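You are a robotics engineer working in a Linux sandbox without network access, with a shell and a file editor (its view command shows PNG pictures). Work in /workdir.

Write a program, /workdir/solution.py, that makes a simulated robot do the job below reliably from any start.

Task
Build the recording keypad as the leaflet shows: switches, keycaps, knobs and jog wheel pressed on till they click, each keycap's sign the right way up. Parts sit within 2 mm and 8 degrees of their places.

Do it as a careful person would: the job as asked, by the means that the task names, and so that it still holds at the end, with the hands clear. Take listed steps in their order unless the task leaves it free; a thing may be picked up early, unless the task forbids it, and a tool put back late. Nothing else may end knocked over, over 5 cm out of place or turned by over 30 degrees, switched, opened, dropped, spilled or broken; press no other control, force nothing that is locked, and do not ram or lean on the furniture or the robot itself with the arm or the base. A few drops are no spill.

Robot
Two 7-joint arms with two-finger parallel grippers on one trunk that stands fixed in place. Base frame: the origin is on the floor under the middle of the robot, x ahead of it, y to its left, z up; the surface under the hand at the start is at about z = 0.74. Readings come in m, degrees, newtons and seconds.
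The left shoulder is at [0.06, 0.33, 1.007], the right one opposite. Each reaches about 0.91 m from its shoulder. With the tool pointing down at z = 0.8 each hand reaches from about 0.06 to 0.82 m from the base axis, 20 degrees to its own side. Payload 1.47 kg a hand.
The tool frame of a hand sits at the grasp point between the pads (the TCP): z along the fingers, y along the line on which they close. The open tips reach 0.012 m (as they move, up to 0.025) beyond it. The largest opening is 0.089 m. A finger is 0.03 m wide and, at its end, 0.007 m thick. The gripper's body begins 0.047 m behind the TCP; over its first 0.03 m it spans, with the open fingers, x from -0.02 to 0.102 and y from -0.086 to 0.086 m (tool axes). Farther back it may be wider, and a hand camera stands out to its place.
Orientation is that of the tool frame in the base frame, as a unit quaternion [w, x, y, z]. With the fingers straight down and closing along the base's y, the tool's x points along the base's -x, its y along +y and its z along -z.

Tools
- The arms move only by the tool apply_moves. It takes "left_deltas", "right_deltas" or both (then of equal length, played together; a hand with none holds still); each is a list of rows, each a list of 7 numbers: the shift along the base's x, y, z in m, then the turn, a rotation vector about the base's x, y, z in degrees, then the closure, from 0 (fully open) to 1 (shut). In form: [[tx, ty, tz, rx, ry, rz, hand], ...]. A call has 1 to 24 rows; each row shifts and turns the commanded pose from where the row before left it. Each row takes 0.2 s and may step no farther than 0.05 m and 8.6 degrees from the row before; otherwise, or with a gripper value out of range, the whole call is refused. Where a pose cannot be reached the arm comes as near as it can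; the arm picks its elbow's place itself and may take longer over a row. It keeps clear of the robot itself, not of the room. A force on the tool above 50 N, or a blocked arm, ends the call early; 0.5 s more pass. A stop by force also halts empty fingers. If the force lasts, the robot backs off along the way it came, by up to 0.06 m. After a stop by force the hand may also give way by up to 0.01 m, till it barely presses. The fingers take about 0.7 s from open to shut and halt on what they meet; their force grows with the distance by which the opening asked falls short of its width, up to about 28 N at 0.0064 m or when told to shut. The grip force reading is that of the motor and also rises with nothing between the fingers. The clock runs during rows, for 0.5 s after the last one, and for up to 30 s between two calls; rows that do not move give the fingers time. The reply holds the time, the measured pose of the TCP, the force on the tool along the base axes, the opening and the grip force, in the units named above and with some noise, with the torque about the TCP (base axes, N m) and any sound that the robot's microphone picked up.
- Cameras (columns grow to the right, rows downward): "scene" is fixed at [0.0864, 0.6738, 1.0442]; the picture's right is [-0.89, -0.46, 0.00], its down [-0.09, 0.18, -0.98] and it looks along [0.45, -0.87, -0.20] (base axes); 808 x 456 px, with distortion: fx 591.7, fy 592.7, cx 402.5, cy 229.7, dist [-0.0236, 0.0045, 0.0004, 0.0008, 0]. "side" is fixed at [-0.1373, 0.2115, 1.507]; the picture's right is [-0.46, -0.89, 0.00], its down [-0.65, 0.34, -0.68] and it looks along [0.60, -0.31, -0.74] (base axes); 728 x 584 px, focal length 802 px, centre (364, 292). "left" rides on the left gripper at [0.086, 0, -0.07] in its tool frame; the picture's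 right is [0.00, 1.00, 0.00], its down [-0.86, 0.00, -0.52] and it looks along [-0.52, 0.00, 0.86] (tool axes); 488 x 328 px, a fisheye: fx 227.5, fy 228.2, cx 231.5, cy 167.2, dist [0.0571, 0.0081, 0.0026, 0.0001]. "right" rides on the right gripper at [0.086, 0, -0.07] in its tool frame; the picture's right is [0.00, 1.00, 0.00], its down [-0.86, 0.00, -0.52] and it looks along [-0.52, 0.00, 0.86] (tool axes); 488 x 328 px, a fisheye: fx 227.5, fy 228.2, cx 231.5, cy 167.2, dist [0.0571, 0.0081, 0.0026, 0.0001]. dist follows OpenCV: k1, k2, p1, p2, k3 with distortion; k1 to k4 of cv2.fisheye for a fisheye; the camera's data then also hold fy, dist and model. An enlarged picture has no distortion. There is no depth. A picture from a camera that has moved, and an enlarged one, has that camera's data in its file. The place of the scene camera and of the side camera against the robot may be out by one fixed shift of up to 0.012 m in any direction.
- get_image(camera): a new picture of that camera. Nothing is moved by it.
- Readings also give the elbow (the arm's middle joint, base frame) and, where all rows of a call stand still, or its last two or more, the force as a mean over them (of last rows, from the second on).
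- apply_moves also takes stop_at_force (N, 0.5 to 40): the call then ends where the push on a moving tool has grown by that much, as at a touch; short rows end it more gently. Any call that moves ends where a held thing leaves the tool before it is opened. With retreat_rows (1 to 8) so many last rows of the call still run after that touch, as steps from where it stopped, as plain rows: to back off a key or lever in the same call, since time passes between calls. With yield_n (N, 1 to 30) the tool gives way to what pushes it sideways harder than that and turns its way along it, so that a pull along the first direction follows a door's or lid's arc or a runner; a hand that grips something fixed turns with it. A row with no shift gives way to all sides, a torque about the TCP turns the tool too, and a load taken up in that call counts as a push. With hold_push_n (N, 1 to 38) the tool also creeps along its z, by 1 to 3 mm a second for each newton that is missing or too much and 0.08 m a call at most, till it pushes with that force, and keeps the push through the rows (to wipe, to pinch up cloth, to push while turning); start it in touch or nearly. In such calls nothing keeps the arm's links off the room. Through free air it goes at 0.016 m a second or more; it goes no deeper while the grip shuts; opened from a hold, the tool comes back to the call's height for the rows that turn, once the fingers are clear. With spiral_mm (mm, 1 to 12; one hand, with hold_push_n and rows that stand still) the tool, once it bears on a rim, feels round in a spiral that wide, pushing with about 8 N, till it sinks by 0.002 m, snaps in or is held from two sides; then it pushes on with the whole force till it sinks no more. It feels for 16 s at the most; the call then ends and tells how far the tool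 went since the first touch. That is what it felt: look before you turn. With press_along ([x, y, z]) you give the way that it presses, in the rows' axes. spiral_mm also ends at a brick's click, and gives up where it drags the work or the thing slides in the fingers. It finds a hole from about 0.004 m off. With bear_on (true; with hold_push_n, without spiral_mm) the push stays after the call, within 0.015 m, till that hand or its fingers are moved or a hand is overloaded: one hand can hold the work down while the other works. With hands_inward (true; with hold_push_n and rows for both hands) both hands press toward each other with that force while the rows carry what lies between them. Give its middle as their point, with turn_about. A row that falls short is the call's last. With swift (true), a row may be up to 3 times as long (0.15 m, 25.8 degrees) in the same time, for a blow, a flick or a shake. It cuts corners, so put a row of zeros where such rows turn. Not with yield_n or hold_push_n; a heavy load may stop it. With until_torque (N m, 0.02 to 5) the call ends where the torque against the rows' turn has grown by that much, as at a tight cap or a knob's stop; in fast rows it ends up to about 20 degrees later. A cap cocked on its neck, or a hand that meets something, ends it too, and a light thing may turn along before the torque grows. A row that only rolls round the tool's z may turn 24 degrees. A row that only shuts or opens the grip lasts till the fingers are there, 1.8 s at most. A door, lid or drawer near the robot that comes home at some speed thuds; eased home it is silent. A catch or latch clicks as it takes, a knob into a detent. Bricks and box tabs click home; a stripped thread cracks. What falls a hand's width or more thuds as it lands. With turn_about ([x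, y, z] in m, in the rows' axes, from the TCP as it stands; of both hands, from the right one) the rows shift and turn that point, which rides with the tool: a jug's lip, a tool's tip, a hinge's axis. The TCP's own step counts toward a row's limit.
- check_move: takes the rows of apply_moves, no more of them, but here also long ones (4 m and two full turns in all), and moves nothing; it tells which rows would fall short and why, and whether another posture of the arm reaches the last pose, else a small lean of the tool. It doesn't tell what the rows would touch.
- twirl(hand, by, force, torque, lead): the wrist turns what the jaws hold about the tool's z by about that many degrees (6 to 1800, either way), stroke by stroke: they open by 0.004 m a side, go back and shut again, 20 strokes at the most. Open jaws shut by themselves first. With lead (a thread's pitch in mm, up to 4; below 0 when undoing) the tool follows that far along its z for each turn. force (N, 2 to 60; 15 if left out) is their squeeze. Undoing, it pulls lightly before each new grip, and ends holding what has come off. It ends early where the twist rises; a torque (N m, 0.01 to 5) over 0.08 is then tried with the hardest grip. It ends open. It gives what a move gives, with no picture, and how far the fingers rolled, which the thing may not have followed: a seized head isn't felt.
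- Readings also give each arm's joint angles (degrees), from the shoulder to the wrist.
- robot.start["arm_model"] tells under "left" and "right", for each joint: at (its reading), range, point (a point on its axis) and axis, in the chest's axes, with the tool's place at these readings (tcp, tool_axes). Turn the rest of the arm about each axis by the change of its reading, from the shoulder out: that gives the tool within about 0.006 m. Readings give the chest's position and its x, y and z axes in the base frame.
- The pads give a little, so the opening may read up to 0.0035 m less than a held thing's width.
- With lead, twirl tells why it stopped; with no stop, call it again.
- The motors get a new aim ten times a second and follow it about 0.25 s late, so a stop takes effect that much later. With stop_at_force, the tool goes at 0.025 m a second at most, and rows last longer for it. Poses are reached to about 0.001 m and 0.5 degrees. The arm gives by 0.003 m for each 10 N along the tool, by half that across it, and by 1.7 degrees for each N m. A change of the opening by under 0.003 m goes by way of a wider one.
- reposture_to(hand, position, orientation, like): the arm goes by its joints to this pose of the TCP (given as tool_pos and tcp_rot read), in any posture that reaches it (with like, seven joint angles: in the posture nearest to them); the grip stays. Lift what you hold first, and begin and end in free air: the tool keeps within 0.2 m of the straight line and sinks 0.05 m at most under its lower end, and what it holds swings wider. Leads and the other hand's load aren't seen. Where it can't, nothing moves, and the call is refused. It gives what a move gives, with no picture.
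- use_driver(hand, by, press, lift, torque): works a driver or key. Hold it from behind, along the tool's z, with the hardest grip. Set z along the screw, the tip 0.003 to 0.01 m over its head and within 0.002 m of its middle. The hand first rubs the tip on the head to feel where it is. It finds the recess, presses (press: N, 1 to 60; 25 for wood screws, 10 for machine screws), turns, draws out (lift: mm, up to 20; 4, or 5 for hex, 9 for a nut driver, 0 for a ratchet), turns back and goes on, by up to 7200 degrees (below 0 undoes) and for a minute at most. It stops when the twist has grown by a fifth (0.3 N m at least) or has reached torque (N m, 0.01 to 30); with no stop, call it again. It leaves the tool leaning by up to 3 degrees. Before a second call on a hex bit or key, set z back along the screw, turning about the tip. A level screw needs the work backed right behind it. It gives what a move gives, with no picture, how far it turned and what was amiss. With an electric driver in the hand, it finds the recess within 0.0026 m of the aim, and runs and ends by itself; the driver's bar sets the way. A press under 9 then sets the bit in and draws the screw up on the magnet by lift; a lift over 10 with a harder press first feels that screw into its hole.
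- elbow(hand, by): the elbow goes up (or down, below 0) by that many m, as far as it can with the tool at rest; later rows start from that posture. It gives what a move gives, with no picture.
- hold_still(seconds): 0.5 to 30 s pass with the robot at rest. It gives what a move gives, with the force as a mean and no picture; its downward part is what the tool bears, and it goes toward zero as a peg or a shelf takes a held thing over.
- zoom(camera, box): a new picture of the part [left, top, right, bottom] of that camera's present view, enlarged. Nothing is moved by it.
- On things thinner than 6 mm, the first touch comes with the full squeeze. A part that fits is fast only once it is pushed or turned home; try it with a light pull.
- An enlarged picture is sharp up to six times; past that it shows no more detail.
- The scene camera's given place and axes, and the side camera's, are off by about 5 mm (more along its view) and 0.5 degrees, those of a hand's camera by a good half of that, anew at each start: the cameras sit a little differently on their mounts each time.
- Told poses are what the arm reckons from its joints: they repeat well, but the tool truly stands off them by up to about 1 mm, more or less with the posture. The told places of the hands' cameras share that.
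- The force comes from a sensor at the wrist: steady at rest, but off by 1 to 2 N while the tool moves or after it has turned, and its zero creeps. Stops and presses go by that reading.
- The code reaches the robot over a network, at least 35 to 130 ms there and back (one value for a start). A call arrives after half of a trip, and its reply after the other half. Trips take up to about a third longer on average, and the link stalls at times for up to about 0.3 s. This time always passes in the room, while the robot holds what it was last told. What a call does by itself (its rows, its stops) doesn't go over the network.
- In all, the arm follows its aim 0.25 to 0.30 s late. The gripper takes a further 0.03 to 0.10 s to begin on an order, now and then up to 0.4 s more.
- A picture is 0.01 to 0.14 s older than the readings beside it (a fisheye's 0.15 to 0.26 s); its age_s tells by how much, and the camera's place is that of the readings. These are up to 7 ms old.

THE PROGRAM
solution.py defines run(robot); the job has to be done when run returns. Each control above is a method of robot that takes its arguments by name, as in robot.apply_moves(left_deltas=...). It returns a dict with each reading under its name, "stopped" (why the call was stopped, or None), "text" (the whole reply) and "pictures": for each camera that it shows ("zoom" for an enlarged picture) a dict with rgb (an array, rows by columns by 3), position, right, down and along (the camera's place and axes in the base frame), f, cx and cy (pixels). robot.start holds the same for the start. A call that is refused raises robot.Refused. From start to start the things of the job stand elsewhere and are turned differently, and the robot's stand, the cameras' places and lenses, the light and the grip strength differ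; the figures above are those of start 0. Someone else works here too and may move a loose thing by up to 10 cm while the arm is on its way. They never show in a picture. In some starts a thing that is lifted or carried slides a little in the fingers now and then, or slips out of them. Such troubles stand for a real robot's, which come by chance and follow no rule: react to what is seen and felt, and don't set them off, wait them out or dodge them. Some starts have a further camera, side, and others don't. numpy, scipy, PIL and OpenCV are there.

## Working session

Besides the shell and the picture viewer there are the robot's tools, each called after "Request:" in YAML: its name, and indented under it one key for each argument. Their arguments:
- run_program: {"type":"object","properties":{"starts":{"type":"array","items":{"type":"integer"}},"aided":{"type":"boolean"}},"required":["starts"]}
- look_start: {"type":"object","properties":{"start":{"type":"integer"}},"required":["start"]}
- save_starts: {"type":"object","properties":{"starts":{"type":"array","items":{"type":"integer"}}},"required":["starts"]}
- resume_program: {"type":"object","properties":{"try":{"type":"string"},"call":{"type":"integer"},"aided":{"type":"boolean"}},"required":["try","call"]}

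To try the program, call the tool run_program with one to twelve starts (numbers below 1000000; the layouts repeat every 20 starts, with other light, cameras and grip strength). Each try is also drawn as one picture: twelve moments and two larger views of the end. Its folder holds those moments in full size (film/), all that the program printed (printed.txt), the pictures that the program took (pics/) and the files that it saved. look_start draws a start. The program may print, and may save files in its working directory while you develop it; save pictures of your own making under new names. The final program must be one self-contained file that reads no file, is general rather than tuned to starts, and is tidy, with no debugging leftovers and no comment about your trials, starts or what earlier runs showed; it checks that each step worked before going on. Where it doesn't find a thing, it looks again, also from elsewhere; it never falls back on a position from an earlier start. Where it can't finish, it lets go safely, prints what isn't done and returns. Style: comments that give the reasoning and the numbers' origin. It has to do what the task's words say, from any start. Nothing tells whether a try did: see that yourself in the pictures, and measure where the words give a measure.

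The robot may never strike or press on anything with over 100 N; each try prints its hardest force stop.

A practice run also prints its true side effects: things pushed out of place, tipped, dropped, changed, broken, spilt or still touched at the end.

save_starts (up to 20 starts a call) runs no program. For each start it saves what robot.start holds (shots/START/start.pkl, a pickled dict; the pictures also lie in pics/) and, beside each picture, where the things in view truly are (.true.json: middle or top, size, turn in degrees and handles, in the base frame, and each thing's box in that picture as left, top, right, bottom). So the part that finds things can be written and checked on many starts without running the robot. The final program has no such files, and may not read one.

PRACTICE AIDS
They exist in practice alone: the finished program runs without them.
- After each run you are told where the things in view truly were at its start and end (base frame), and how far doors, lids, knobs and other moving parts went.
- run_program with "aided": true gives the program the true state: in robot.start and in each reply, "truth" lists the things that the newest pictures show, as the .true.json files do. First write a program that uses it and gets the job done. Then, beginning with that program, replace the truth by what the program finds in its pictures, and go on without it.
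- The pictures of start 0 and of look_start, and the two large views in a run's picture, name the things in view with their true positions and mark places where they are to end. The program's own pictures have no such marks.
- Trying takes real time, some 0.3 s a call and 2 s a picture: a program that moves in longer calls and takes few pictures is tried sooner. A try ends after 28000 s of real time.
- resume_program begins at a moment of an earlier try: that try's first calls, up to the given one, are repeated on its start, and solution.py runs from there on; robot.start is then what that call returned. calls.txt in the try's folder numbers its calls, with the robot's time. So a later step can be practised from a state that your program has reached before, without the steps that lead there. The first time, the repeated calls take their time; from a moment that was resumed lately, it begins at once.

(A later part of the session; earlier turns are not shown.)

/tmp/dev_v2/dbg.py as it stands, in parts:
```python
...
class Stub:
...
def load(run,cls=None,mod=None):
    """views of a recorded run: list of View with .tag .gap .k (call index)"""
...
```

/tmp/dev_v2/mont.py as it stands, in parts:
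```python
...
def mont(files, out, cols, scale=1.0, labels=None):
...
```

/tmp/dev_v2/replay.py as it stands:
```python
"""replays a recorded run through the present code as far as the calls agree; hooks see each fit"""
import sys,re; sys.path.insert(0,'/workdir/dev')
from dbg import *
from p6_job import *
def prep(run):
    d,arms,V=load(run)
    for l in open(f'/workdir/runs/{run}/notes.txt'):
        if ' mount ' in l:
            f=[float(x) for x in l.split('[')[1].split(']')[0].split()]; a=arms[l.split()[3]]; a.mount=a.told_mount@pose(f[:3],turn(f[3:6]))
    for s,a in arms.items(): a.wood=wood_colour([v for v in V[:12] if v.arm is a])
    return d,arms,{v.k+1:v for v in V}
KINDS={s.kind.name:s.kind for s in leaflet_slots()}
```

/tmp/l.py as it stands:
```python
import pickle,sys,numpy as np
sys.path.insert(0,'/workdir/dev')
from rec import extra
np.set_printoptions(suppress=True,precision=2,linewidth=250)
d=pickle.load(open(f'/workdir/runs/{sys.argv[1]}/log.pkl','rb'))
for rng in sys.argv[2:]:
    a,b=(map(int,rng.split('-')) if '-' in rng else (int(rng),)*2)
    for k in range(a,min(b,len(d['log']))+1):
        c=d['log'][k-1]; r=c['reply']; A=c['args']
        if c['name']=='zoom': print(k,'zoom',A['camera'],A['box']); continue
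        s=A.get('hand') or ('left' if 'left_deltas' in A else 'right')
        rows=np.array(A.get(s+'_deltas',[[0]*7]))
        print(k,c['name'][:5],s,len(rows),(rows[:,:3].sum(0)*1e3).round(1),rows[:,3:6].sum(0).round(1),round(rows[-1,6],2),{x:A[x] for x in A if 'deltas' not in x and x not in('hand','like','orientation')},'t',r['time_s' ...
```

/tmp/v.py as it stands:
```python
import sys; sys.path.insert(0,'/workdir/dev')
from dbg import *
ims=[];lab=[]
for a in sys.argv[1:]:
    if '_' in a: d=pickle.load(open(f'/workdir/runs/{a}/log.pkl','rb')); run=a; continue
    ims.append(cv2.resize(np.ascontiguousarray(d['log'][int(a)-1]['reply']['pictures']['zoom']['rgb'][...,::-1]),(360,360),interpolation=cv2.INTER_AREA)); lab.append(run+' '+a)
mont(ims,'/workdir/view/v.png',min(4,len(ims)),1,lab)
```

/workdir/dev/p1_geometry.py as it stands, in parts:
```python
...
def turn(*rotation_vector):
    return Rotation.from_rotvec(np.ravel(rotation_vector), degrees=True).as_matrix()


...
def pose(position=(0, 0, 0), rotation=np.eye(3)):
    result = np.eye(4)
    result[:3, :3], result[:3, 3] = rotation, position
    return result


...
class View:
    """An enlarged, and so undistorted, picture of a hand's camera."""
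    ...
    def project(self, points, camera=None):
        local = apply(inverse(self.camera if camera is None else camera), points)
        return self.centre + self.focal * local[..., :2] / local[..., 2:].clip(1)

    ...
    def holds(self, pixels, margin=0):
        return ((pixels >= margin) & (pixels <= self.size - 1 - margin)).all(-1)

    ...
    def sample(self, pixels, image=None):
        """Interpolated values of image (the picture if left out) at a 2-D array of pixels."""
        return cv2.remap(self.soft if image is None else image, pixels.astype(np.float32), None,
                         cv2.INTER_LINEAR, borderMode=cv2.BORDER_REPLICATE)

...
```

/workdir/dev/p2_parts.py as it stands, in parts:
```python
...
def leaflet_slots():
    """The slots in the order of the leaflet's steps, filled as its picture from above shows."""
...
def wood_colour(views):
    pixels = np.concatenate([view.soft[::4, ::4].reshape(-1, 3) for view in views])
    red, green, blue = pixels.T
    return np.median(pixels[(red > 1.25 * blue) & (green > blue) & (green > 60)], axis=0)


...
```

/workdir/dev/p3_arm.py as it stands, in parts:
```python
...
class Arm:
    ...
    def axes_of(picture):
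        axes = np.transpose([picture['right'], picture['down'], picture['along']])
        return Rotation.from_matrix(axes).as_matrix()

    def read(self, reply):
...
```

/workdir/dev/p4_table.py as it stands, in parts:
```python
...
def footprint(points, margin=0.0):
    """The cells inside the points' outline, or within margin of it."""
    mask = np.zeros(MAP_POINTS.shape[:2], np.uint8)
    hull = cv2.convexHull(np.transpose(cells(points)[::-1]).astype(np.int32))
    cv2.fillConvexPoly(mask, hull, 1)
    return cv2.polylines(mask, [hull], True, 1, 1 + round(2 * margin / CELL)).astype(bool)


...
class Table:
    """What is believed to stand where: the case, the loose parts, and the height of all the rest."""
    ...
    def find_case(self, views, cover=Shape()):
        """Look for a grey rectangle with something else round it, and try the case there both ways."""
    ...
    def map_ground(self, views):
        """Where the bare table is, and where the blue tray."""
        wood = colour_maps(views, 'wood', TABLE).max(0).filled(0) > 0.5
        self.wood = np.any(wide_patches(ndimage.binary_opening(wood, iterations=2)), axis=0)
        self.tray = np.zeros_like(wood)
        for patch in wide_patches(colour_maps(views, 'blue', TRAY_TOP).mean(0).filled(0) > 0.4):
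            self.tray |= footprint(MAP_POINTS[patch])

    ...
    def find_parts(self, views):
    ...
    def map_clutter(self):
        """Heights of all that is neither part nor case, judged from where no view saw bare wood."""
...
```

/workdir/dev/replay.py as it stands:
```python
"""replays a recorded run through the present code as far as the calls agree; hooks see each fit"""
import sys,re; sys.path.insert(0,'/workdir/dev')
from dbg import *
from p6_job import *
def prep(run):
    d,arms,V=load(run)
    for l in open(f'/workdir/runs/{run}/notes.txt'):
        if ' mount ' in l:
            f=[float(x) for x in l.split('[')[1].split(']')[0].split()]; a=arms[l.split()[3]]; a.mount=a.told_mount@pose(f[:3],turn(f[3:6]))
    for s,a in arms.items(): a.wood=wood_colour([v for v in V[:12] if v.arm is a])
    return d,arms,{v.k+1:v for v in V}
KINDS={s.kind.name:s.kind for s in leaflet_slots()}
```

View /workdir/view/v.png

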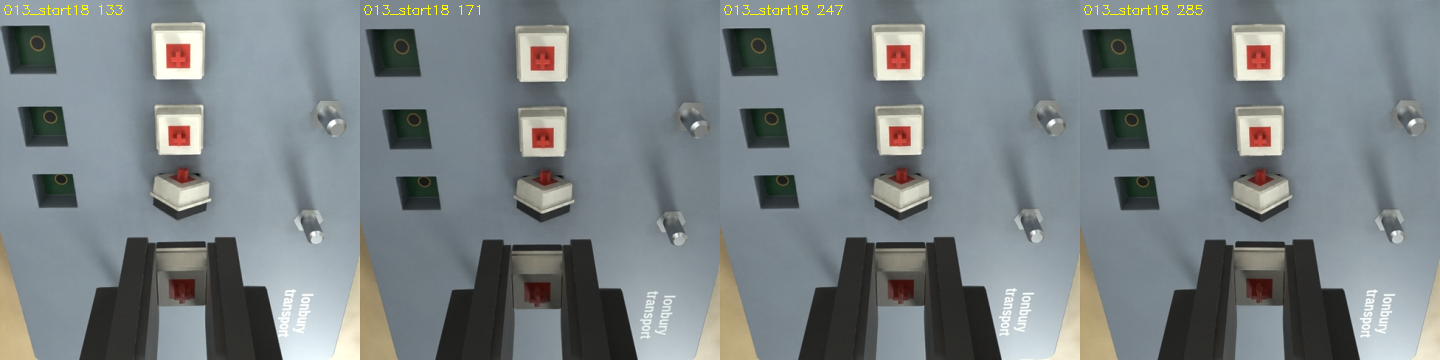

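```bash
cd /workdir; python3 - <<'E'
import pickle
d=pickle.load(open('runs/013_start11/log.pkl','rb'))
for k in (108,109): print(d['log'][k-1]['reply']['text'][:900],'\n')
E
grep -h "press " runs/01[23]*/notes.txt | python3 -c "
import sys,re
for l in sys.stdin:
    f=re.findall(r'\[([^\]]*)\]',l)
    F=[float(x) for x in f[-1].split()]
    if F[2]<-2.5: print(l.strip()[:150])
"; grep -n -B2 -A1 "TROUBLE" runs/013_start12/notes.txt | grep -v survey | cut -c1-170 | sed -n 1,70p
```

```text
time_s: 160.9
left_tool_pos: [0.3, 0.5198, 1.0695]
left_tcp_rot: [0.0, 0.82, -0.573, 0.0]
left_ft_force: [-0.1, -3.5, -0.3]
left_moment: [0.51, 0.04, 0.03]
left_finger_gap: 0.0888
left_grip_force: 0.0
left_joint angles: [-37.0, -33.8, -1.0, 130.5, -0.6, 83.2, -107.6]
left_elbow: [-0.0361, 0.259, 1.28]
right_tool_pos: [0.3734, -0.0421, 0.7896]
right_tcp_rot: [-0.001, 0.843, -0.537, 0.0]
right_ft_force: [0.2, 1.6, -8.0]
right_moment: [0.03, 0.18, -0.02]
right_finger_gap: 0.014
right_grip_force: 28.6
right_joint angles: [-3.3, 14.4, 44.7, 137.6, -18.5, 33.4, 121.1]
right_elbow: [0.1711, -0.299, 1.2817]
right joints allow a turn about the tool's z of: [60.0, -330.0]
chest position: [0.0, 0.0, 1.0069]
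chest axes: [[1.0, 0.0, -0.0001], [0.0, 1.0, 0.0], [0.0001, 0.0, 1.0]]
heard: snap
stopped in row 6 (right hand): the force on the tool changed by as much as was asked; the commanded pose now li 

time_s: 163.2
left_tool_pos: [0.2999, 0.5198, 1.0695]
left_tcp_rot: [0.0, 0.82, -0.573, 0.0]
left_ft_force: [-0.2, -3.2, -0.5]
left_mean force: [-0.22, -3.3, -0.32]
left_moment: [0.46, 0.03, 0.03]
left_finger_gap: 0.0888
left_grip_force: 0.1
left_joint angles: [-37.0, -33.8, -1.0, 130.5, -0.6, 83.2, -107.6]
left_elbow: [-0.0361, 0.259, 1.28]
right_tool_pos: [0.3736, -0.0418, 0.7911]
right_tcp_rot: [-0.001, 0.843, -0.537, 0.0]
right_ft_force: [0.2, 0.3, 0.1]
right_mean force: [0.02, 0.18, 0.23]
right_moment: [-0.04, 0.03, 0.0]
right_finger_gap: 0.0208
right_grip_force: 0.1
right_joint angles: [-3.3, 14.2, 44.8, 137.5, -18.2, 33.6, 120.9]
right_elbow: [0.1699, -0.2992, 1.282]
right joints allow a turn about the tool's z of: [60.0, -330.0]
chest position: [-0.0001, 0.0, 1.0069]
chest axes: [[1.0, 0.0, 0.0], [0.0, 1.0, 0.0], [0.0, 0.0, 1.0]]
heard: pop 

124 t187 press True [-0.   0.7] [-0.2  0.4 -0.2] [ 1.1  0.6 -2.9] True
142 t208 press True [ 0.6 -0.8] [-0.5 -0.3  0.1] [-0.4  0.9 -6.4] True
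141 t213 press True [0.4 1. ] [0.  0.1 0.2] [ 0.5 -0.6 -2.6] True
92 t156 press True [ 0.4 -0.1] [-0.2 -0.1  0.5] [ 0.8 -0.5 -3. ] True
108 t161 press True [-0.1 -0.1] [-1.  -0.1 -0.3] [ 0.2  1.6 -8. ] True
94 t165 press True [ 0.5 -0.4] [-0.5 -0.  -0.2] [ 1.1 -0.6 -7. ] True
162 t255 press True [ 0.1 -0.1] [-0.5  0.3 -0.1] [-0.2  0.4 -5.8] True
167 t302 press True [ 0.1 -0.6] [-0.1  0.4 -0.3] [ 0.3  0.  -7.3] True
128 t196 press True [ 0.5 -0.4] [-0.6  0.1 -0.3] [-0.7 -0.1 -6.3] True
75 t141 press True [-0.1  0.1] [0.2 0.3 0.1] [ 0.8 -0.2 -2.9] True
193 t329 press True [ 0.4 -0. ] [-0.1 -0.1 -0. ] [ 0.7 -0.5 -2.6] True
45-129 t202 plan right 1.2 seat [426. 247. 776.] tw -44 lean 0 [467. -23. 754.] -31 [ 0.   0.  26.6]
46-132 t208 grip 13.5 [ 0.  -0.5  0.4] [ 42  60  29  63 -28  64  56]
47:133 t210 TROUBLE the part has slipped out of the fingers
--
172-416 t643 examine 0.0 0.0 90 83
173-416 t643 inspect pink knob 0.0 (([516.1, 233.8, 748.8]), 72, 90)
174:416 t643 TROUBLE the pink knob is not where it was seen
--
193-473 t734 plan right 0.4 move [ 542. -311.  774.] tw -82 lean -34 [ 539. -294.  740.] -86 [-7.   0.  19.4]
194-476 t743 grip 42.5 [ 0.3 -0.2  0.4] [-51  38  44 116  10  48  62]
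195:476 t743 TROUBLE the fingers did not close on the jog wheel
--
199-504 t782 plan right 6.6 move [ 501. -453.  796.] tw 141 lean 0 [ 593. -197.  761.] 112 [-0.   0.  18.4]
200-507 t793 grip 40.5 [ 0.3 -0.3  0.1] [ -49   17   33  130  -15   37 -129]
201:507 t793 TROUBLE the fingers did not close on the jog wheel
--
205-535 t830 plan right 0.4 move [ 543. -310.  774.] tw -83 lean -34 [ 540. -298.  740.] -85 [-7.   0.  19.4]
206-538 t838 grip 42.5 [ 0.5 -0.5 -0.2] [-56  42  50 117   2  47  68]
207:538 t838 TROUBLE the fingers did not close on the jog wheel
--
212-568 t888 inspect jog wheel 0.45 (([ 483.4, -452.2,  761.9]), -51, 58)
213-568 t888 plan right 5.8 move [ 483. -452.  780.] tw 139 lean 0 [ 485. -446.  759.] 94 [-0.   0.  18.4]
214:570 t896 TROUBLE the hand met something on its way down
--
220-599 t940 plan right 25.0 move [ 492. -450.  794.] tw 166 lean 0 [ 596. -198.  755.] 92 [ 0.  -0.  18.4]
221-602 t951 grip 40.5 [0.5 0.4 0.5] [ -79   29   63  131  -40   43 -137]
222:602 t951 TROUBLE the fingers did not close on the jog wheel
--
226-630 t988 plan right 0.4 move [ 543. -310.  774.] tw -83 lean -34 [ 540. -300.  740.] -85 [-7.   0.  19.4]
227-633 t997 grip 42.5 [-0.1  0.4 -0.5] [-56  41  49 117   3  46  68]
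228:633 t997 TROUBLE the fingers did not close on the jog wheel
--
234-663 t1048 plan right 4.7 move [ 498. -457.  795.] tw 131 lean 0 [ 600. -201.  761.] 57 [-0.   0.  18.4]
235-666 t1058 grip 40.8 [0.8 0.2 0.1] [ -71   25   56  130  -33   41 -108]
236:666 t1058 TROUBLE the fingers did not close on the jog wheel
--
240-696 t1102 examine 0.32 0.44 90 71
241-696 t1102 inspect jog wheel 0.44 (([ 485.1, -453.2,  770.4]), -36, 71)
242:696 t1102 TROUBLE the jog wheel is not where it was seen
--
246-723 t1140 plan right 0.3 move [ 543. -312.  769.] tw 97 lean 55 [ 538. -300.  740.] 96 [ 5.   0.  19.4]
247-726 t1149 grip 42.5 [-1.  -1.  -0.6] [ -44   45   30  106   30   65 -136]
248:726 t1149 TROUBLE the fingers did not close on the jog wheel
--
252-754 t1198 examine 0.22 0.32 88 87
253-754 t1198 inspect jog wheel 0.32 (([512. , -57.6, 785.1]), 8, 87)
254:754 t1198 TROUBLE the jog wheel is not where it was seen
--
260-781 t1244 plan left 12.8 move [521. -31. 788.] tw 43 lean 0 [598.  57. 762.] 121 [-11.    0.   18.4]
261-784 t1255 grip 0.0 [-0.5 -0.  -0.4] [ 20  37  21  99 -17  48  54]
262:784 t1255 TROUBLE the fingers did not close on the jog wheel
--
266-812 t1293 plan right 0.4 move [ 542. -311.  774.] tw -83 lean -34 [ 538. -300.  740.] -85 [-7.   0.  19.4]
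267-815 t1302 grip 42.5 [-1.3  0.4 -0.9] [-56  41  50 117   2  46  67]
268:815 t1302 TROUBLE the fingers did not close on the jog wheel
--
272-843 t1350 examine 0.45 0.26 89 85
273-843 t1350 inspect jog wheel 0.45 (([ 477.6, -129.2,  762. ]), -86, 89)
274:843 t1350 TROUBLE the jog wheel is not where it was seen
--
278-870 t1392 plan right 0.4 move [ 541. -310.  774.] tw -83 lean -34 [ 538. -294.  740.] -86 [-7.   0.  19.4]
279-873 t1401 grip 42.5 [0.8 0.  0. ] [-56  41  49 117   3  47  67]
280:873 t1401 TROUBLE the fingers did not close on the jog wheel
--
284-901 t1439 plan right 0.4 move [ 542. -310.  774.] tw -83 lean -34 [ 540. -298.  740.] -85 [-7.   0.  19.4]
285-904 t1449 grip 42.5 [-0.6  0.1 -0. ] [-56  41  49 117   3  47  67]
286:904 t1449 TROUBLE the fingers did not close on the jog wheel
--
290-930 t1490 plan left 3.9 move [ 394. -149.  802.] tw -29 lean 0 [598.  58. 759.] -58 [-0.   0.  18.4]
291-933 t1500 grip 0.0 [-0.3 -0.   0.3] [ 29  37  31  99 -24  51 -15]
```

```bash
cd /workdir; for s in 10 13 16 18 6 7 9 11 15 17; do echo == $s; grep -A3 "inspect jog" runs/013_start$s/notes.txt | grep -v survey | cut -c1-150 | head -12; done
```

```text
== 10
369 t518 inspect jog wheel 0.82 (([ 650.9, -204.2,  748. ]), 0, 0)
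369 t518 plan right 0.3 seat [ 651. -204.  769.] tw 78 lean 0 [504.  60. 762.] 80 [ 0.   0.  20.7]
372 t524 grip 42.8 [-0.8  0.1  0.9] [ -7  42  23  94 -21  48 -65]
372 t524 TROUBLE the fingers did not close on the jog wheel
--
400 t560 inspect jog wheel 0.77 (([ 649.9, -203.3,  748. ]), 0, 0)
400 t560 plan right 0.3 seat [ 650. -203.  769.] tw -42 lean 0 [504.  60. 762.] -40 [ 0.   0.  20.7]
403 t566 grip 42.8 [-0.5  0.2 -0.1] [ -5  42  21  94 -18  47  53]
403 t566 TROUBLE the fingers did not close on the jog wheel
--
431 t609 inspect jog wheel 0.8 (([ 650. , -203.3,  748. ]), 0, 0)
431 t609 plan right 0.3 seat [ 650. -203.  769.] tw -42 lean 0 [502.  59. 762.] -39 [ 0.   0.  20.7]
== 13
386 t540 inspect jog wheel 0.79 (([ 502.7, -165.2,  748. ]), 0, 0)
386 t540 plan left 0.3 seat [ 503. -165.  769.] tw 18 lean 0 [495. 151. 762.] 17 [ 0.   0.  20.7]
389 t546 grip 42.3 [ 0.2 -0.3 -1.3] [-108  -60  141   71   38   62    0]
389 t546 TROUBLE the fingers did not close on the jog wheel
--
415 t578 inspect jog wheel 0.73 (([ 503.1, -165.1,  747.9]), 0, 0)
415 t578 plan left 0.3 seat [ 503. -165.  769.] tw -72 lean 0 [495. 150. 762.] -73 [ 0.   0.  20.7]
418 t584 grip 42.3 [-0.   0.3  0.4] [ 26  58  35  72 -34  61 -55]
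418 t584 TROUBLE the fingers did not close on the jog wheel
--
444 t621 inspect jog wheel 0.66 (([ 503.2, -165. ,  747.9]), 0, 0)
444 t621 plan left 0.3 seat [ 503. -165.  769.] tw -72 lean 0 [496. 150. 762.] -73 [ 0.   0.  20.7]
== 16
761 t1104 inspect jog wheel 0.73 (([ 715.3, -136.8,  747.9]), 0, 0)
761 t1104 plan right 5.1 move [ 715. -137.  769.] tw -46 lean 0 [ 555. -132.  740.] -52 [ 0.   0.  20.7]
764 t1110 grip 42.8 [ 0.5 -0.5  0.6] [  4  59  22  63 -21  62  56]
764 t1110 TROUBLE the fingers did not close on the jog wheel
--
792 t1146 inspect jog wheel 0.69 (([ 715.4, -137.1,  747.8]), 0, 0)
792 t1146 plan right 5.7 move [ 706. -132.  769.] tw 133 lean 0 [ 555. -135.  740.] 128 [-11.    0.   20.7]
795 t1152 grip 42.8 [-0.6  0.9  0.2] [   4   57   22   68  -21   59 -122]
795 t1152 TROUBLE the fingers did not close on the jog wheel
--
823 t1193 inspect jog wheel 0.75 (([ 714.2, -135.7,  747.9]), 0, 0)
823 t1193 plan right 5.0 move [ 714. -136.  769.] tw -107 lean 0 [ 555. -135.  740.] -112 [ 0.   0.  20.7]
== 18
798 t1393 inspect jog wheel 0.81 (([ 563.9, -159.2,  747.9]), 0, 0)
798 t1393 plan right 0.3 seat [ 564. -159.  769.] tw -109 lean 0 [431.  60. 762.] -106 [ 0.   0.  20.7]
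801 t1399 grip 42.9 [ 0.4 -0.8  0.3] [-19  36  40 112 -33  44 131]
801 t1399 TROUBLE the fingers did not close on the jog wheel
--
829 t1459 inspect jog wheel 0.78 (([ 564.2, -159.3,  747.9]), 0, 0)
829 t1459 plan right 0.3 seat [ 564. -159.  769.] tw -109 lean 0 [431.  60. 762.] -106 [ 0.   0.  20.7]
832 t1465 grip 42.9 [-0.2 -0.  -0.3] [-19  36  40 113 -34  43 131]
832 t1465 TROUBLE the fingers did not close on the jog wheel
--
860 t1530 inspect jog wheel 0.77 (([ 564. , -159.2,  748. ]), 0, 0)
860 t1530 plan right 0.3 seat [ 564. -159.  769.] tw -79 lean 0 [431.  60. 762.] -76 [ 0.   0.  20.7]
== 6
382 t535 inspect jog wheel 0.74 (([ 669.5, -291.8,  748. ]), 0, 0)
382 t535 plan right 0.4 seat [ 670. -292.  769.] tw -94 lean 0 [382. -93. 762.] -100 [ 0.   0.  20.7]
385 t541 grip 43.5 [-0.1  0.5 -0. ] [-14  44  22  92 -20  49 106]
387 t545 hold 0.78 [-0.6  0.  -0.4] [ 0.  -0.4 -0. ] gap 43.5
== 7
398 t617 inspect jog wheel 0.72 (([ 592.9, -333.4,  748. ]), 0, 0)
398 t617 plan right 0.5 seat [ 593. -333.  769.] tw -30 lean 0 [265. -68. 762.] -19 [ 0.   0.  20.7]
401 t624 grip 43.6 [0.  0.2 0.2] [-43  40  46 111 -40  46  55]
403 t628 hold 0.8 [ 0.   0.1 -0.3] [-0. -0. -0.] gap 43.6
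== 9
399 t598 inspect jog wheel 0.78 (([ 564.4, -105.5,  747.8]), 0, 0)
399 t598 plan left 0.3 seat [ 564. -105.  769.] tw 41 lean 0 [440. 100. 762.] 31 [ 0.   0.  20.7]
402 t605 grip 43.6 [-0.2  0.3 -0.8] [-113  -61  137   70   42   64   21]
404 t608 hold 0.77 [-0.3  0.1 -0.2] [-0.1 -0.3 -0. ] gap 43.6
== 11
378 t521 inspect jog wheel 0.78 (([ 661.3, -379.6,  747.9]), 0, 0)
378 t521 plan right 0.5 seat [ 661. -380.  769.] tw -115 lean 0 [ 378. -104.  762.] -101 [ 0.   0.  20.7]
381 t527 grip 43.6 [ 0.3 -0.4 -0.5] [-20  41  18  94 -16  47 125]
383 t531 hold 0.77 [ 0.1  0.1 -0.9] [-0.   0.2  0. ] gap 43.6
== 15
376 t527 inspect jog wheel 0.12 (([701.6, -79.8, 776.6]), 136, 56)
378 t533 examine 0.1 0.14 88 70
378 t533 inspect jog wheel 0.1 (([687.8, -62.2, 762. ]), 128, 88)
378 t533 TROUBLE the jog wheel is not where it was seen
405 t570 inspect jog wheel 0.74 (([ 679.1, -104.9,  747.9]), 0, 0)
405 t570 plan right 0.3 seat [ 679. -105.  769.] tw 70 lean 0 [525. 110. 762.] 83 [ 0.   0.  20.7]
408 t576 grip 44.0 [0.2 0.2 0.5] [  4  54  25  74 -24  57 -58]
411 t582 hold 0.82 [ 0.1  0.1 -0.3] [-0.1 -0.2  0. ] gap 44.0
== 17
461 t712 inspect jog wheel 0.7 (([ 663.1, -197. ,  747.9]), 0, 0)
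461 t712 plan right 0.5 seat [ 663. -197.  769.] tw -102 lean 0 [466. 131. 762.] -88 [ 0.   0.  20.7]
464 t718 grip 44.0 [ 0.8 -0.6 -0.1] [ -8  46  26  89 -24  51 116]
466 t722 hold 0.78 [ 0.2  0.1 -0.3] [-0.1 -0.1  0. ] gap 44.0
```

```bash
cd /workdir; sed -n 168,215p runs/013_start12/notes.txt | cut -c1-190; python3 /tmp/v.py 013_start12 416 473 502 504 535 568 754 843
```

```text
410 t628 case 0.53 [424.9 -73.6 761.9] -174.4
410 t628 home teal knob 0.63 [ 0.3 -0.2  0. ] 0.0
414 t638 examine 0.0 0.0 90 115
414 t638 inspect pink knob 0.0 (([535.9, 257.5, 748.8]), -104, 90)
416 t643 examine 0.0 0.0 90 83
416 t643 inspect pink knob 0.0 (([516.1, 233.8, 748.8]), 72, 90)
416 t643 TROUBLE the pink knob is not where it was seen
439 t667 survey [423.76 -71.93 762.  ] -174.5 jog wh:0.61@632,-295 pink k:0.59@558,168
441 t679 examine 0.61 0.65 0 4
441 t679 inspect pink knob 0.61 (([558. , 168.1, 748.5]), 0, 0)
441 t679 plan left 0.4 seat [558. 168. 770.] tw -72 lean 0 [ 412. -120.  762.] -63 [ 0.   0.  21.5]
444 t686 grip 18.0 [ 0.2 -0.1 -0.3] [ -4  30  23 115 -18  39 -59]
446 t689 hold 0.83 [ 0.2  0.1 -0. ] [ 0. -0. -0.] gap 18.0
447 t689 case 0.58 [424.5 -72.2 762.1] -174.4
453 t696 press False [-0.7  0.1] [-0.1 -0.1  9.6] [0.1 0.3 0.5] True
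454 t699 press more spiral True [-0.   0.3 -1. ] [ 1.  -0.2  0.9] : it sank and bears again, or is held from
457 t701 case 0.57 [424.6 -72.1 761.9] -174.4
457 t701 home pink knob 0.69 [-0.1 -0.3  0.1] -0.0
462 t712 inspect jog wheel 0.7 (([ 631.6, -294.5,  747.6]), 180, 180)
462 t712 plan right 0.8 move [ 632. -284.  766.] tw -95 lean 56 [ 544. -300.  762.] -82 [-9.5  0.  19.4]
465 t720 grip 43.5 [0.2 0.1 1.1] [ 14  55  13  80 -59  86 141]
467 t724 hold 0.58 [-1.6  0.1 -0. ] [0.  0.1 0. ] gap 43.5
469 t729 down [-0.1  0.3  0.2] -34 [-0.1 -0.4  0.3] True
473 t734 examine 0.63 0.4 90 93
473 t734 inspect jog wheel 0.63 (([ 539.1, -294.1,  762. ]), 100, 90)
473 t734 plan right 0.4 move [ 542. -311.  774.] tw -82 lean -34 [ 539. -294.  740.] -86 [-7.   0.  19.4]
476 t743 grip 42.5 [ 0.3 -0.2  0.4] [-51  38  44 116  10  48  62]
476 t743 TROUBLE the fingers did not close on the jog wheel
500 t769 survey [425.34 -73.19 762.  ] -174.5 jog wh:0.49@501,-459
504 t782 examine 0.36 0.46 180 71
504 t782 inspect jog wheel 0.46 (([ 500.5, -453.1,  777.6]), -56, 71)
504 t782 plan right 6.6 move [ 501. -453.  796.] tw 141 lean 0 [ 593. -197.  761.] 112 [-0.   0.  18.4]
507 t793 grip 40.5 [ 0.3 -0.3  0.1] [ -49   17   33  130  -15   37 -129]
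507 t793 TROUBLE the fingers did not close on the jog wheel
531 t816 survey [425.06 -72.94 762.  ] -174.6 jog wh:0.59@539,-293/T90
535 t830 examine 0.63 0.44 90 93
535 t830 inspect jog wheel 0.63 (([ 539.7, -293.7,  762. ]), 100, 90)
535 t830 plan right 0.4 move [ 543. -310.  774.] tw -83 lean -34 [ 540. -298.  740.] -85 [-7.   0.  19.4]
538 t838 grip 42.5 [ 0.5 -0.5 -0.2] [-56  42  50 117   2  47  68]
538 t838 TROUBLE the fingers did not close on the jog wheel
562 t864 survey [423.73 -71.73 762.  ] -174.5 jog wh:0.53@492,-467
566 t882 examine 0.24 0.28 90 84
566 t882 inspect jog wheel 0.24 (([ 499.2, -449.6,  761.9]), 177, 90)
568 t888 examine 0.32 0.45 90 58
568 t888 inspect jog wheel 0.45 (([ 483.4, -452.2,  761.9]), -51, 58)
568 t888 plan right 5.8 move [ 483. -452.  780.] tw 139 lean 0 [ 485. -446.  759.] 94 [-0.   0.  18.4]
570 t896 TROUBLE the hand met something on its way down
593 t920 survey [425.17 -72.93 762.  ] -174.5 jog wh:0.49@499,-462Traceback (most recent call last):
  File "/tmp/v.py", line 6, in <module>
    ims.append(cv2.resize(np.ascontiguousarray(d['log'][int(a)-1]['reply']['pictures']['zoom']['rgb'][...,::-1]),(360,360),interpolation=cv2.INTER_AREA)); lab.append(run+' '+a)
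                                               ~~~~~~~~~~~~~~~~~~~~~~~~~~~~~~~~~~~~~~~^^^^^^^^
KeyError: 'zoom'
```

View /workdir/view/v.png

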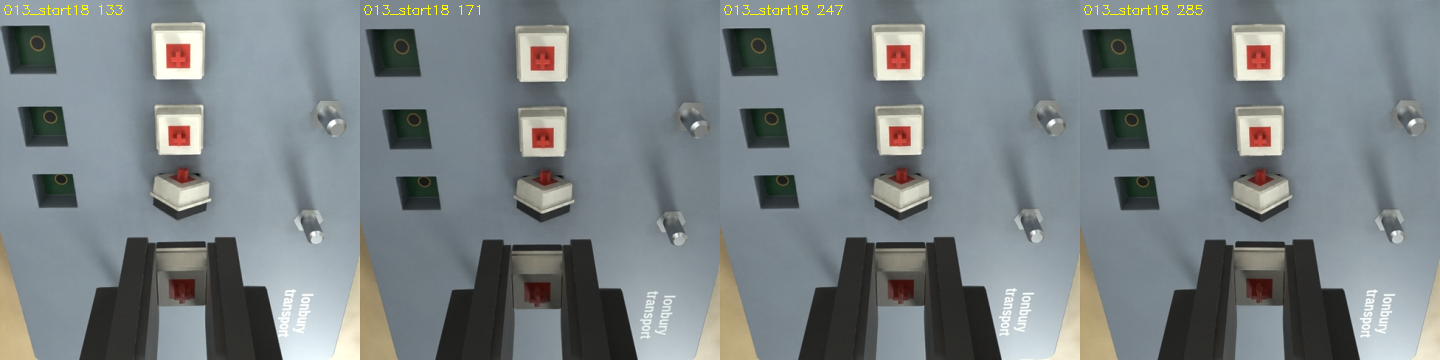

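```bash
cd /workdir; python3 /tmp/v.py 013_start12 462 467 473 504 535 568 754 843
```

```text
(no output)
```

View /workdir/view/v.png

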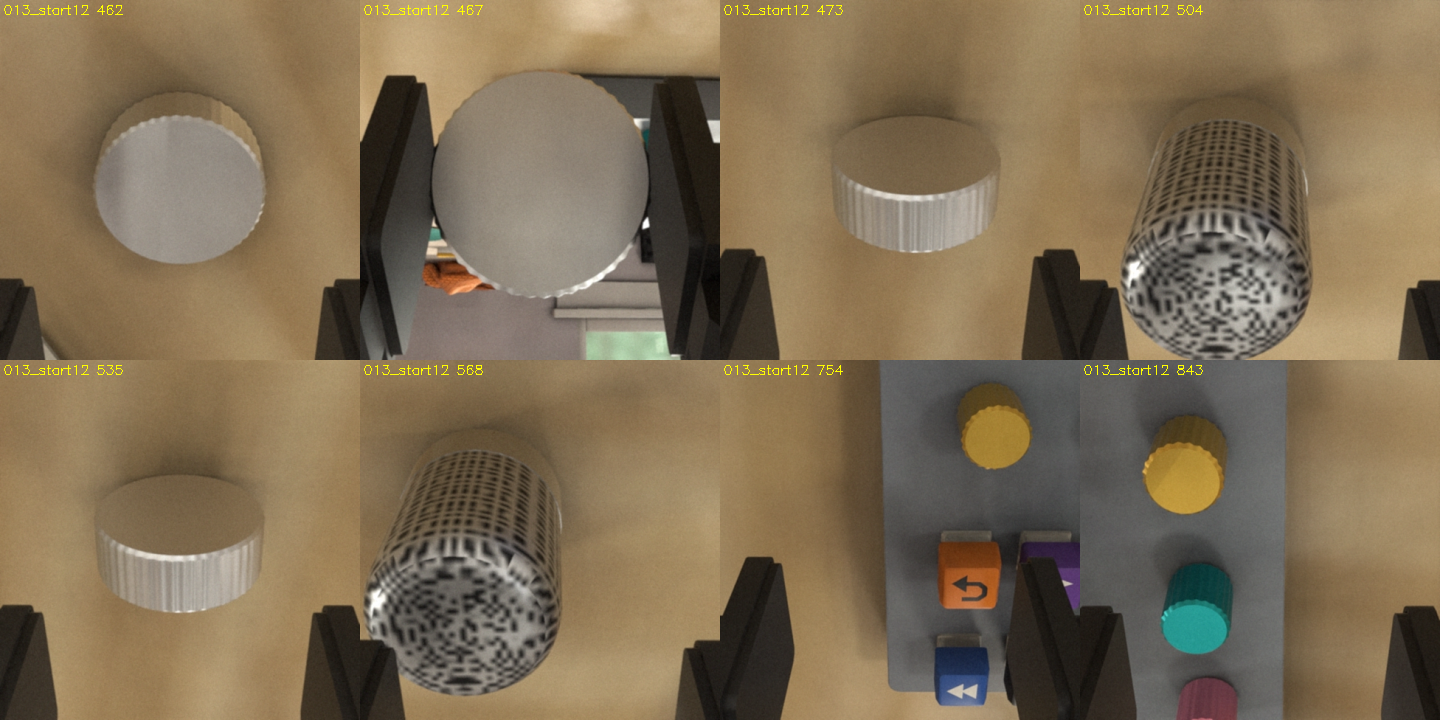

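```bash
cd /workdir; cat /tmp/t9.py; cat dev/dbg.py; cat dev/mont.py; grep -c . runs/013_start16/notes.txt; grep -n -B3 "TROUBLE" runs/013_start16/notes.txt | grep -v survey | cut -c1-170 | sed -n 1,40p; grep -m1 survey runs/013_start16/notes.txt | cut -c1-700
```

```text
"""offline survey check on recorded runs: first survey's parts"""
import sys,time; sys.path.insert(0,'/workdir/dev')
from replay import *
for run in sys.argv[1:]:
    d,arms,V=prep(run); views=[V[k] for k in sorted(V)[:12]]; t=time.time()
    T=Table(); T.find_case(views); T.map_ground(views); T.find_parts(views); T.map_clutter()
    print(run,len(T.parts),round(time.time()-t),' '.join(f"{p.kind.name[:6]}:{p.score:.2f}" + ('' if p.upright else f'/T{tilt_of(p.frame):.0f}') for p in T.parts))
import sys,pickle,numpy as np,cv2
sys.path.insert(0,'/workdir/dev')
from mont import mont
import p1_geometry as G
CAM_AXES = np.array([[0, 1, 0], [-0.8559, 0, -0.5171], [-0.5171, 0, 0.8559]]).T
class FakeArm:
    def __init__(s): s.mount=G.pose([86,0,-70],G.Rotation.from_matrix(CAM_AXES).as_matrix()); s.nominal=s.mount.copy()
def view_of(l,arm,cls=None):
    p=l['pic']; A=G.Rotation.from_matrix(np.array([p['right'],p['down'],p['along']]).T).as_matrix()
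    pos=l['pos'] if 'pos' in l else np.array(l['p'])*1e3
    v=(cls or G.View)(p,G.pose(pos,A@arm.nominal[:3,:3].T),arm); v.gap=l.get('gap'); v.tag=l.get('tag'); return v
def draw(v,shapes,scale=1,cover=None,crop=None,gain=1.0,cols=((0,255,255),(255,255,0),(255,0,255),(0,255,0))):
    im=np.clip(v.rgb[...,::-1]*float(gain),0,255).astype(np.uint8); o=np.zeros(2)
    if crop is not None:
        c=v.project(np.array(crop[0],float)); r=crop[1]*v.pixels_per_mm(np.array(crop[0],float)); n=crop[2]
        scale=n/(2*r); o=c-r
        im=cv2.warpAffine(im,np.array([[scale,0,-o[0]*scale],[0,scale,-o[1]*scale]]),(n,n),flags=cv2.INTER_CUBIC)
    else: im=cv2.warpAffine(im,np.array([[scale,0,0],[0,scale,0.]]),(int(488*scale),)*2,flags=cv2.INTER_CUBIC)
    im=np.ascontiguousarray(im)
    for s,c in zip(shapes,list(cols)*20):
        P,D=s.visible_edges(v.eye,cover)
        for u in (v.project(P)-o)*scale:
            if abs(u).max()<3000: cv2.circle(im,(int(u[0]*16),int(u[1]*16)),12,c,-1,cv2.LINE_AA,4)
    return im
HE={(20,'left'):([.65,-3.44,1.28],[.06,.03,-.57]),(20,'right'):([-3.83,.57,2.48],[.08,-.07,-.22]),(2,'left'):([-5.97,-1.63,8.14],[.11,.3,-.03]),(2,'right'):([-1.26,-1.62,3.76],[-.05,.15,.05]),(8,'left'):([-1.23,-2.94,-.13],[-.28,-.11,.04]),(8,'right'):([3.63,1.94,-4.89],[.23,.01,.12])}
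def arm_for(st,side):
    arm=FakeArm(); t,r=HE[st,side]; arm.mount=G.pose(arm.nominal[:3,3]+t,arm.nominal[:3,:3]@G.turn(r)); return arm
np.set_printoptions(suppress=True,precision=2,linewidth=200)
import p3_arm as A3
class Stub:
    def __init__(s,start): s.start=start
def load(run,cls=None,mod=None):
    """views of a recorded run: list of View with .tag .gap .k (call index)"""
    d=pickle.load(open(f'/workdir/runs/{run}/log.pkl','rb')); M=mod or A3
    arms={s:M.Arm(Stub(d['start']),s) for s in ('left','right')}; V=[]
    for k,c in enumerate(d['log']):
        if c['name']=='zoom':
            a=arms[c['args']['camera']]; p=c['reply']['pictures']['zoom']
            v=(cls or M.View)(p,G.pose(a.position,a.axes_of(p)@a.told_mount[:3,:3].T),a); v.tag=c['tag']; v.gap=a.gap; v.k=k; V.append(v)
        elif 'left_tool_pos' in c['reply']:
            for a in arms.values(): a.read(c['reply'])
    return d,arms,V
import sys, cv2, numpy as np
def mont(files, out, cols, scale=1.0, labels=None):
    ims=[cv2.imread(f) if isinstance(f,str) else f for f in files]
    ims=[cv2.resize(i,None,fx=scale,fy=scale,interpolation=cv2.INTER_AREA if scale<1 else cv2.INTER_CUBIC) for i in ims]
    h=max(i.shape[0] for i in ims); w=max(i.shape[1] for i in ims)
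    rows=(len(ims)+cols-1)//cols
    M=np.zeros((rows*h,cols*w,3),np.uint8)
    for k,i in enumerate(ims):
        r,c=divmod(k,cols); M[r*h:r*h+i.shape[0],c*w:c*w+i.shape[1]]=i
        lab=labels[k] if labels else (files[k].split('/')[-1][:-4] if isinstance(files[k],str) else str(k))
        cv2.putText(M,lab,(c*w+3,r*h+14),cv2.FONT_HERSHEY_SIMPLEX,0.45,(0,255,255),1)
    cv2.imwrite(out,M)
if __name__=='__main__':
    mont(sys.argv[4:],sys.argv[1],int(sys.argv[2]),float(sys.argv[3]))
341
78-200 t303 inspect orange keycap 0.81 (([ 604. , -129.6,  745.5]), 119, 0)
79-200 t303 plan right 0.9 seat [ 604. -130.  768.] tw 99 lean 0 [496. 104. 770.] -40 [ 0.   0.  22.7]
80-203 t309 grip 0.0 [-0.2  0.1  0.1] [ -2  39  25 100 -22  46 -85]
81:203 t309 TROUBLE the fingers did not close on the orange keycap
--
103-269 t420 note stay 100
104-271 t425 examine 0.15 0.31 180 87
105-271 t425 inspect yellow keycap 0.31 (([ 617.8, -621.3,  747.4]), 164, 87)
106:271 t425 TROUBLE the yellow keycap is not where it was seen
108-298 t489 inspect yellow keycap 0.87 (([720.7, -57.3, 745.5]), 149, 0)
109-298 t489 plan right 8.8 seat [718. -56. 768.] tw 126 lean 0 [543. 107. 770.] -37 [-3.   0.  22.7]
110:300 t494 TROUBLE the hand met something on its way down
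--
147-400 t638 press True [0.2 0.2] [-0.3 -0.4 -0.5] [-2.3 -1.8  4. ] False
148-404 t641 case 0.71 [567.6 109.  761.6] 4.7
149-404 t641 home black keycap 0.74 [ 0.  -0.  -0.1] -0.4
150:405 t645 TROUBLE the arm fell short
153:453 t710 TROUBLE the arm fell short
155:479 t745 TROUBLE the arm fell short
158:527 t809 TROUBLE the arm fell short
160:551 t840 TROUBLE the arm fell short
163:597 t898 TROUBLE the arm fell short
165:621 t929 TROUBLE the arm fell short
168:667 t986 TROUBLE the arm fell short
--
202-761 t1104 inspect jog wheel 0.73 (([ 715.3, -136.8,  747.9]), 0, 0)
203-761 t1104 plan right 5.1 move [ 715. -137.  769.] tw -46 lean 0 [ 555. -132.  740.] -52 [ 0.   0.  20.7]
204-764 t1110 grip 42.8 [ 0.5 -0.5  0.6] [  4  59  22  63 -21  62  56]
205:764 t1110 TROUBLE the fingers did not close on the jog wheel
--
207-792 t1146 inspect jog wheel 0.69 (([ 715.4, -137.1,  747.8]), 0, 0)
208-792 t1146 plan right 5.7 move [ 706. -132.  769.] tw 133 lean 0 [ 555. -135.  740.] 128 [-11.    0.   20.7]
209-795 t1152 grip 42.8 [-0.6  0.9  0.2] [   4   57   22   68  -21   59 -122]
210:795 t1152 TROUBLE the fingers did not close on the jog wheel
--
212-823 t1193 inspect jog wheel 0.75 (([ 714.2, -135.7,  747.9]), 0, 0)
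213-823 t1193 plan right 5.0 move [ 714. -136.  769.] tw -107 lean 0 [ 555. -135.  740.] -112 [ 0.   0.  20.7]
214-826 t1199 grip 42.8 [0.  0.3 0.7] [  4  58  21  65 -21  60 116]
215:826 t1199 TROUBLE the fingers did not close on the jog wheel
--
42 t63 survey [568.   111.12 762.  ] 5.2 red ke:0.80@401,80 green :0.79@737,-17 teal k:0.79@694,331 purple:0.79@546,-119 black :0.77@420,-173 blue k:0.76@497,-75 orange:0.73@601,-129 yellow:0.71@718,-56 gold k:0.64@734,218 jog wh:0.60@714,-134 pink k:0.60@683,408 white :0.60@629,0 switch:0.55@636,271 switch:0.52@472,297 switch:0.52@404,201 switch:0.50@501,335 switch:0.50@644,242 switch:0.48@571,390 switch:0.48@459,388 switch:0.44@429,268
```

```bash
cd /workdir; cat > /tmp/m1.py <<'E'
"""top-down mosaic + clutter for a run's n-th survey"""
import sys,time; sys.path.insert(0,'/workdir/dev')
from replay import *
def surveys(V):
    ks=sorted(V); out=[]; i=0
    while i+11<len(ks):
        if all(V[k].tool[2,3]>1000 for k in ks[i:i+12]): out.append([V[k] for k in ks[i:i+12]]); i+=12
        else: i+=1
    return out
def mosaic(views):
    M=np.zeros((*MAP_POINTS.shape[:2],3),np.float32); W=np.zeros(MAP_POINTS.shape[:2],np.float32)
    for v in views:
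        px=v.project(MAP_POINTS+TABLE*UP); ok=v.holds(px); M+=v.sample(px)*ok[...,None]; W+=ok
    return (M/W.clip(1)[...,None]).astype(np.uint8)
if __name__=='__main__':
  ims=[];lab=[]
  for a in sys.argv[1:]:
    run,n=(a.split(':')+['0'])[:2]
    d,arms,V=prep(run); views=surveys(V)[int(n)]
    T=Table(); T.find_case(views); T.map_ground(views); T.find_parts(views); T.map_clutter()
    M=mosaic(views)[...,::-1].copy()
    H=np.zeros_like(M); H[...,2]=T.clutter.clip(0,255); H[...,1]=80*(T.clutter>0); H[...,0]=120*T.bare
    for p in T.parts: H[footprint(p.corners)]=255
    ims+=[np.ascontiguousarray(M[::-1,::-1]),np.ascontiguousarray(H[::-1,::-1])]; lab+=[a,'']
  mont(ims,'/workdir/view/v.png',2,1.25,lab)
E
timeout 550 python3 /tmp/m1.py 013_start14 013_start18:1 013_start6 013_start16; python3 /tmp/l.py 013_start16 297-300 405
```

```text
297 apply right 17 [ 422.7  465.1 -240.1] [-0.1  0.  79.3] 0.72 {} t 489.4 pos [722.9 -55.3 830.1] F [-0.5, -0.1, -0.4] gap 24.8 J [  15   68   24   35  -23   79 -120] []
298 zoom right [192, 118, 271, 197]
299 apply right 3 [-4.8 -0.4 -8.2] [0. 0. 0.] 0.72 {} t 490.9 pos [718.1 -55.6 821.5] F [0.1, -0.1, -0.3] gap 24.8 J [  14   66   24   42  -23   76 -119] []
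300 apply right 11 [  0.   -0.1 -53.3] [0. 0. 0.] 0.72 {'stop_at_force': 4} t 493.7 pos [718.8 -55.9 769.9] F [0.1, -0.6, 0.5] gap 24.8 J [  13   69   24   44  -23   70 -119] []
405 apply right 15 [210.4 -77.    8.4] [  -0.1    0.1 -101.2] 0.72 {} t 644.8 pos [704.4  -6.  827.3] F [0.3, 0.1, -0.6] gap 24.8 J [ 26  75   2  21  -2  84 108] ['right hand out of reach, approached as far as the arm can: row 12 (row 12: the arm is stretched; short by 0.01']bash:  4957 Killed                     timeout 550 python3 /tmp/m1.py 013_start14 013_start18:1 013_start6 013_start16
```

View /workdir/view/v.png

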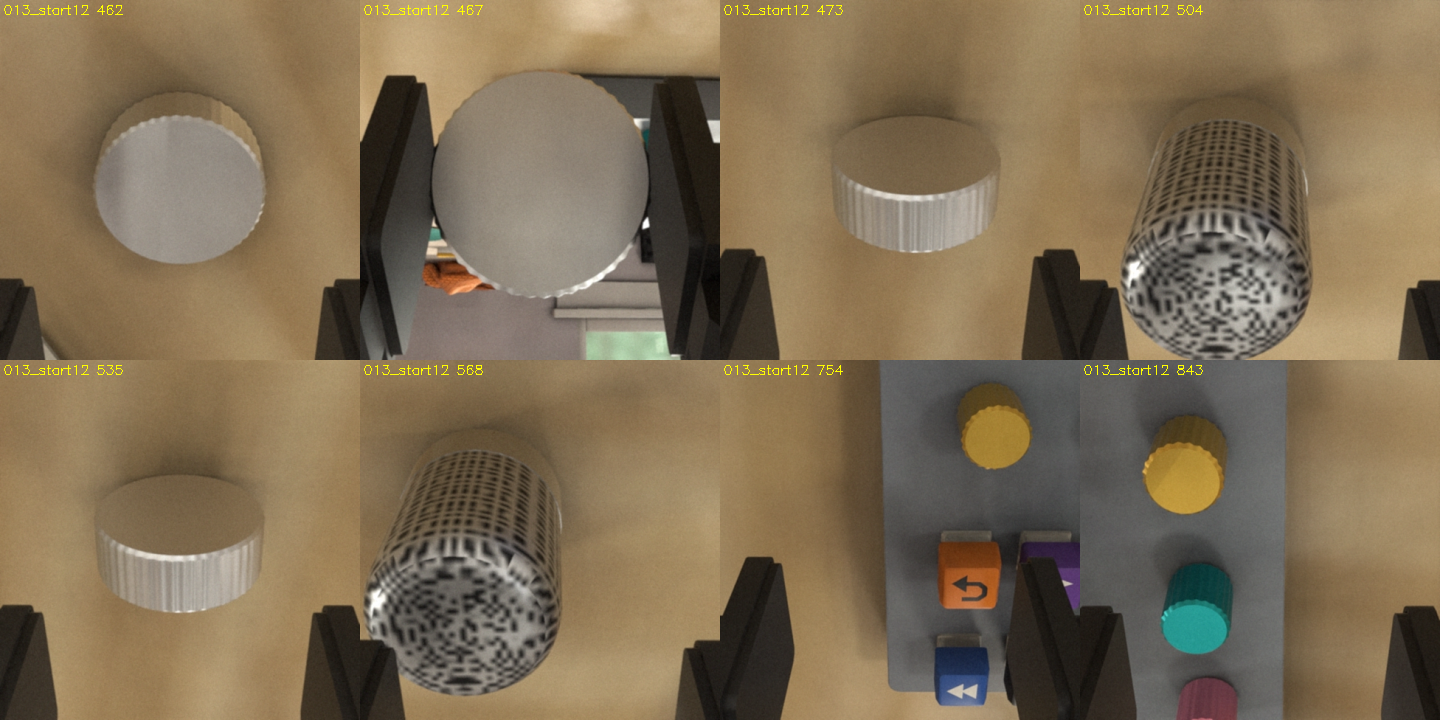

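```bash
cd /workdir; free -g | head -2; df -h /workdir | tail -1; du -sh runs; ls -la runs/013_start14/log.pkl; cat dev/rec.py; cat > dev/replay.py <<'E'
"""lazy access to a recorded run's pictures as Views"""
import sys,re; sys.path.insert(0,'/workdir/dev')
from dbg import *
from p6_job import *
class Lazy(dict):
    def __getitem__(s,k):
        p,tool,a,gap=dict.__getitem__(s,k); v=View(p,tool,a); v.gap=gap; v.k=k; return v
    def tool(s,k): return dict.__getitem__(s,k)[1]
def surveys(V):
    ks=sorted(V); out=[]; i=0
    while i+11<len(ks):
        if all(V.tool(k)[2,3]>1000 for k in ks[i:i+12]): out.append(ks[i:i+12]); i+=12
        else: i+=1
    return out
def prep(run):
    d=pickle.load(open(f'/workdir/runs/{run}/log.pkl','rb')); arms={s:Arm(Stub(d['start']),s) for s in ('left','right')}; V=Lazy()
    for k,c in enumerate(d['log'],1):
        if c['name']=='zoom' and 'pictures' in c['reply']:
            a=arms[c['args']['camera']]; p=c['reply']['pictures']['zoom']
            V[k]=(p,pose(a.position,a.axes_of(p)@a.told_mount[:3,:3].T),a,a.gap)
        elif 'left_tool_pos' in c['reply']:
            for a in arms.values(): a.read(c['reply'])
    for l in open(f'/workdir/runs/{run}/notes.txt'):
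        if ' mount ' in l:
            f=[float(x) for x in l.split('[')[1].split(']')[0].split()]; a=arms[l.split()[3]]; a.mount=a.told_mount@pose(f[:3],turn(f[3:6]))
    first=[V[k] for k in sorted(V)[:12]]
    for s,a in arms.items(): a.wood=wood_colour([v for v in first if v.arm is a])
    return d,arms,V
KINDS={s.kind.name:s.kind for s in leaflet_slots()}
E
python3 - <<'E'
s=open('/tmp/m1.py').read()
i=s.index('def surveys'); j=s.index('def mosaic')
s=s[:i]+s[j:]
s=s.replace("views=surveys(V)[int(n)]","views=[V[k] for k in surveys(V)[int(n)]]; del d,V")
open('/tmp/m1.py','w').write(s)
E
rm view/v.png; timeout 550 python3 /tmp/m1.py 013_start14 013_start18:1 013_start6 013_start16
```

```text
               total        used        free      shared  buff/cache   available
Mem:               3           0           3           0           0           3
/dev/vda        252G  7.4G   74G  10% /
5.2G	runs
-rw-r--r-- 1 agent agent 335250246 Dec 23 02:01 runs/013_start14/log.pkl
import pickle,time,numpy as np
class Rec:
    """wraps the robot: logs every call"""
    def __init__(s,robot):
        s._r=robot; s.start=robot.start; s.Refused=robot.Refused; s.log=[]; s.t0=time.time(); s.tag=None
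    def __getattr__(s,name):
        f=getattr(s._r,name)
        def g(**k):
            r=f(**k); s.log.append(dict(name=name,args=k,reply=r,tag=s.tag)); s.last=r; return r
        return g
    def save(s,fn='log.pkl'):
        pickle.dump(dict(start=s.start,log=s.log),open(fn,'wb'))
def extra(text):
    return [l for l in text.split('\n') if l and not l.startswith(('left_','right_','chest','time_s','left joints','right joints'))]
```

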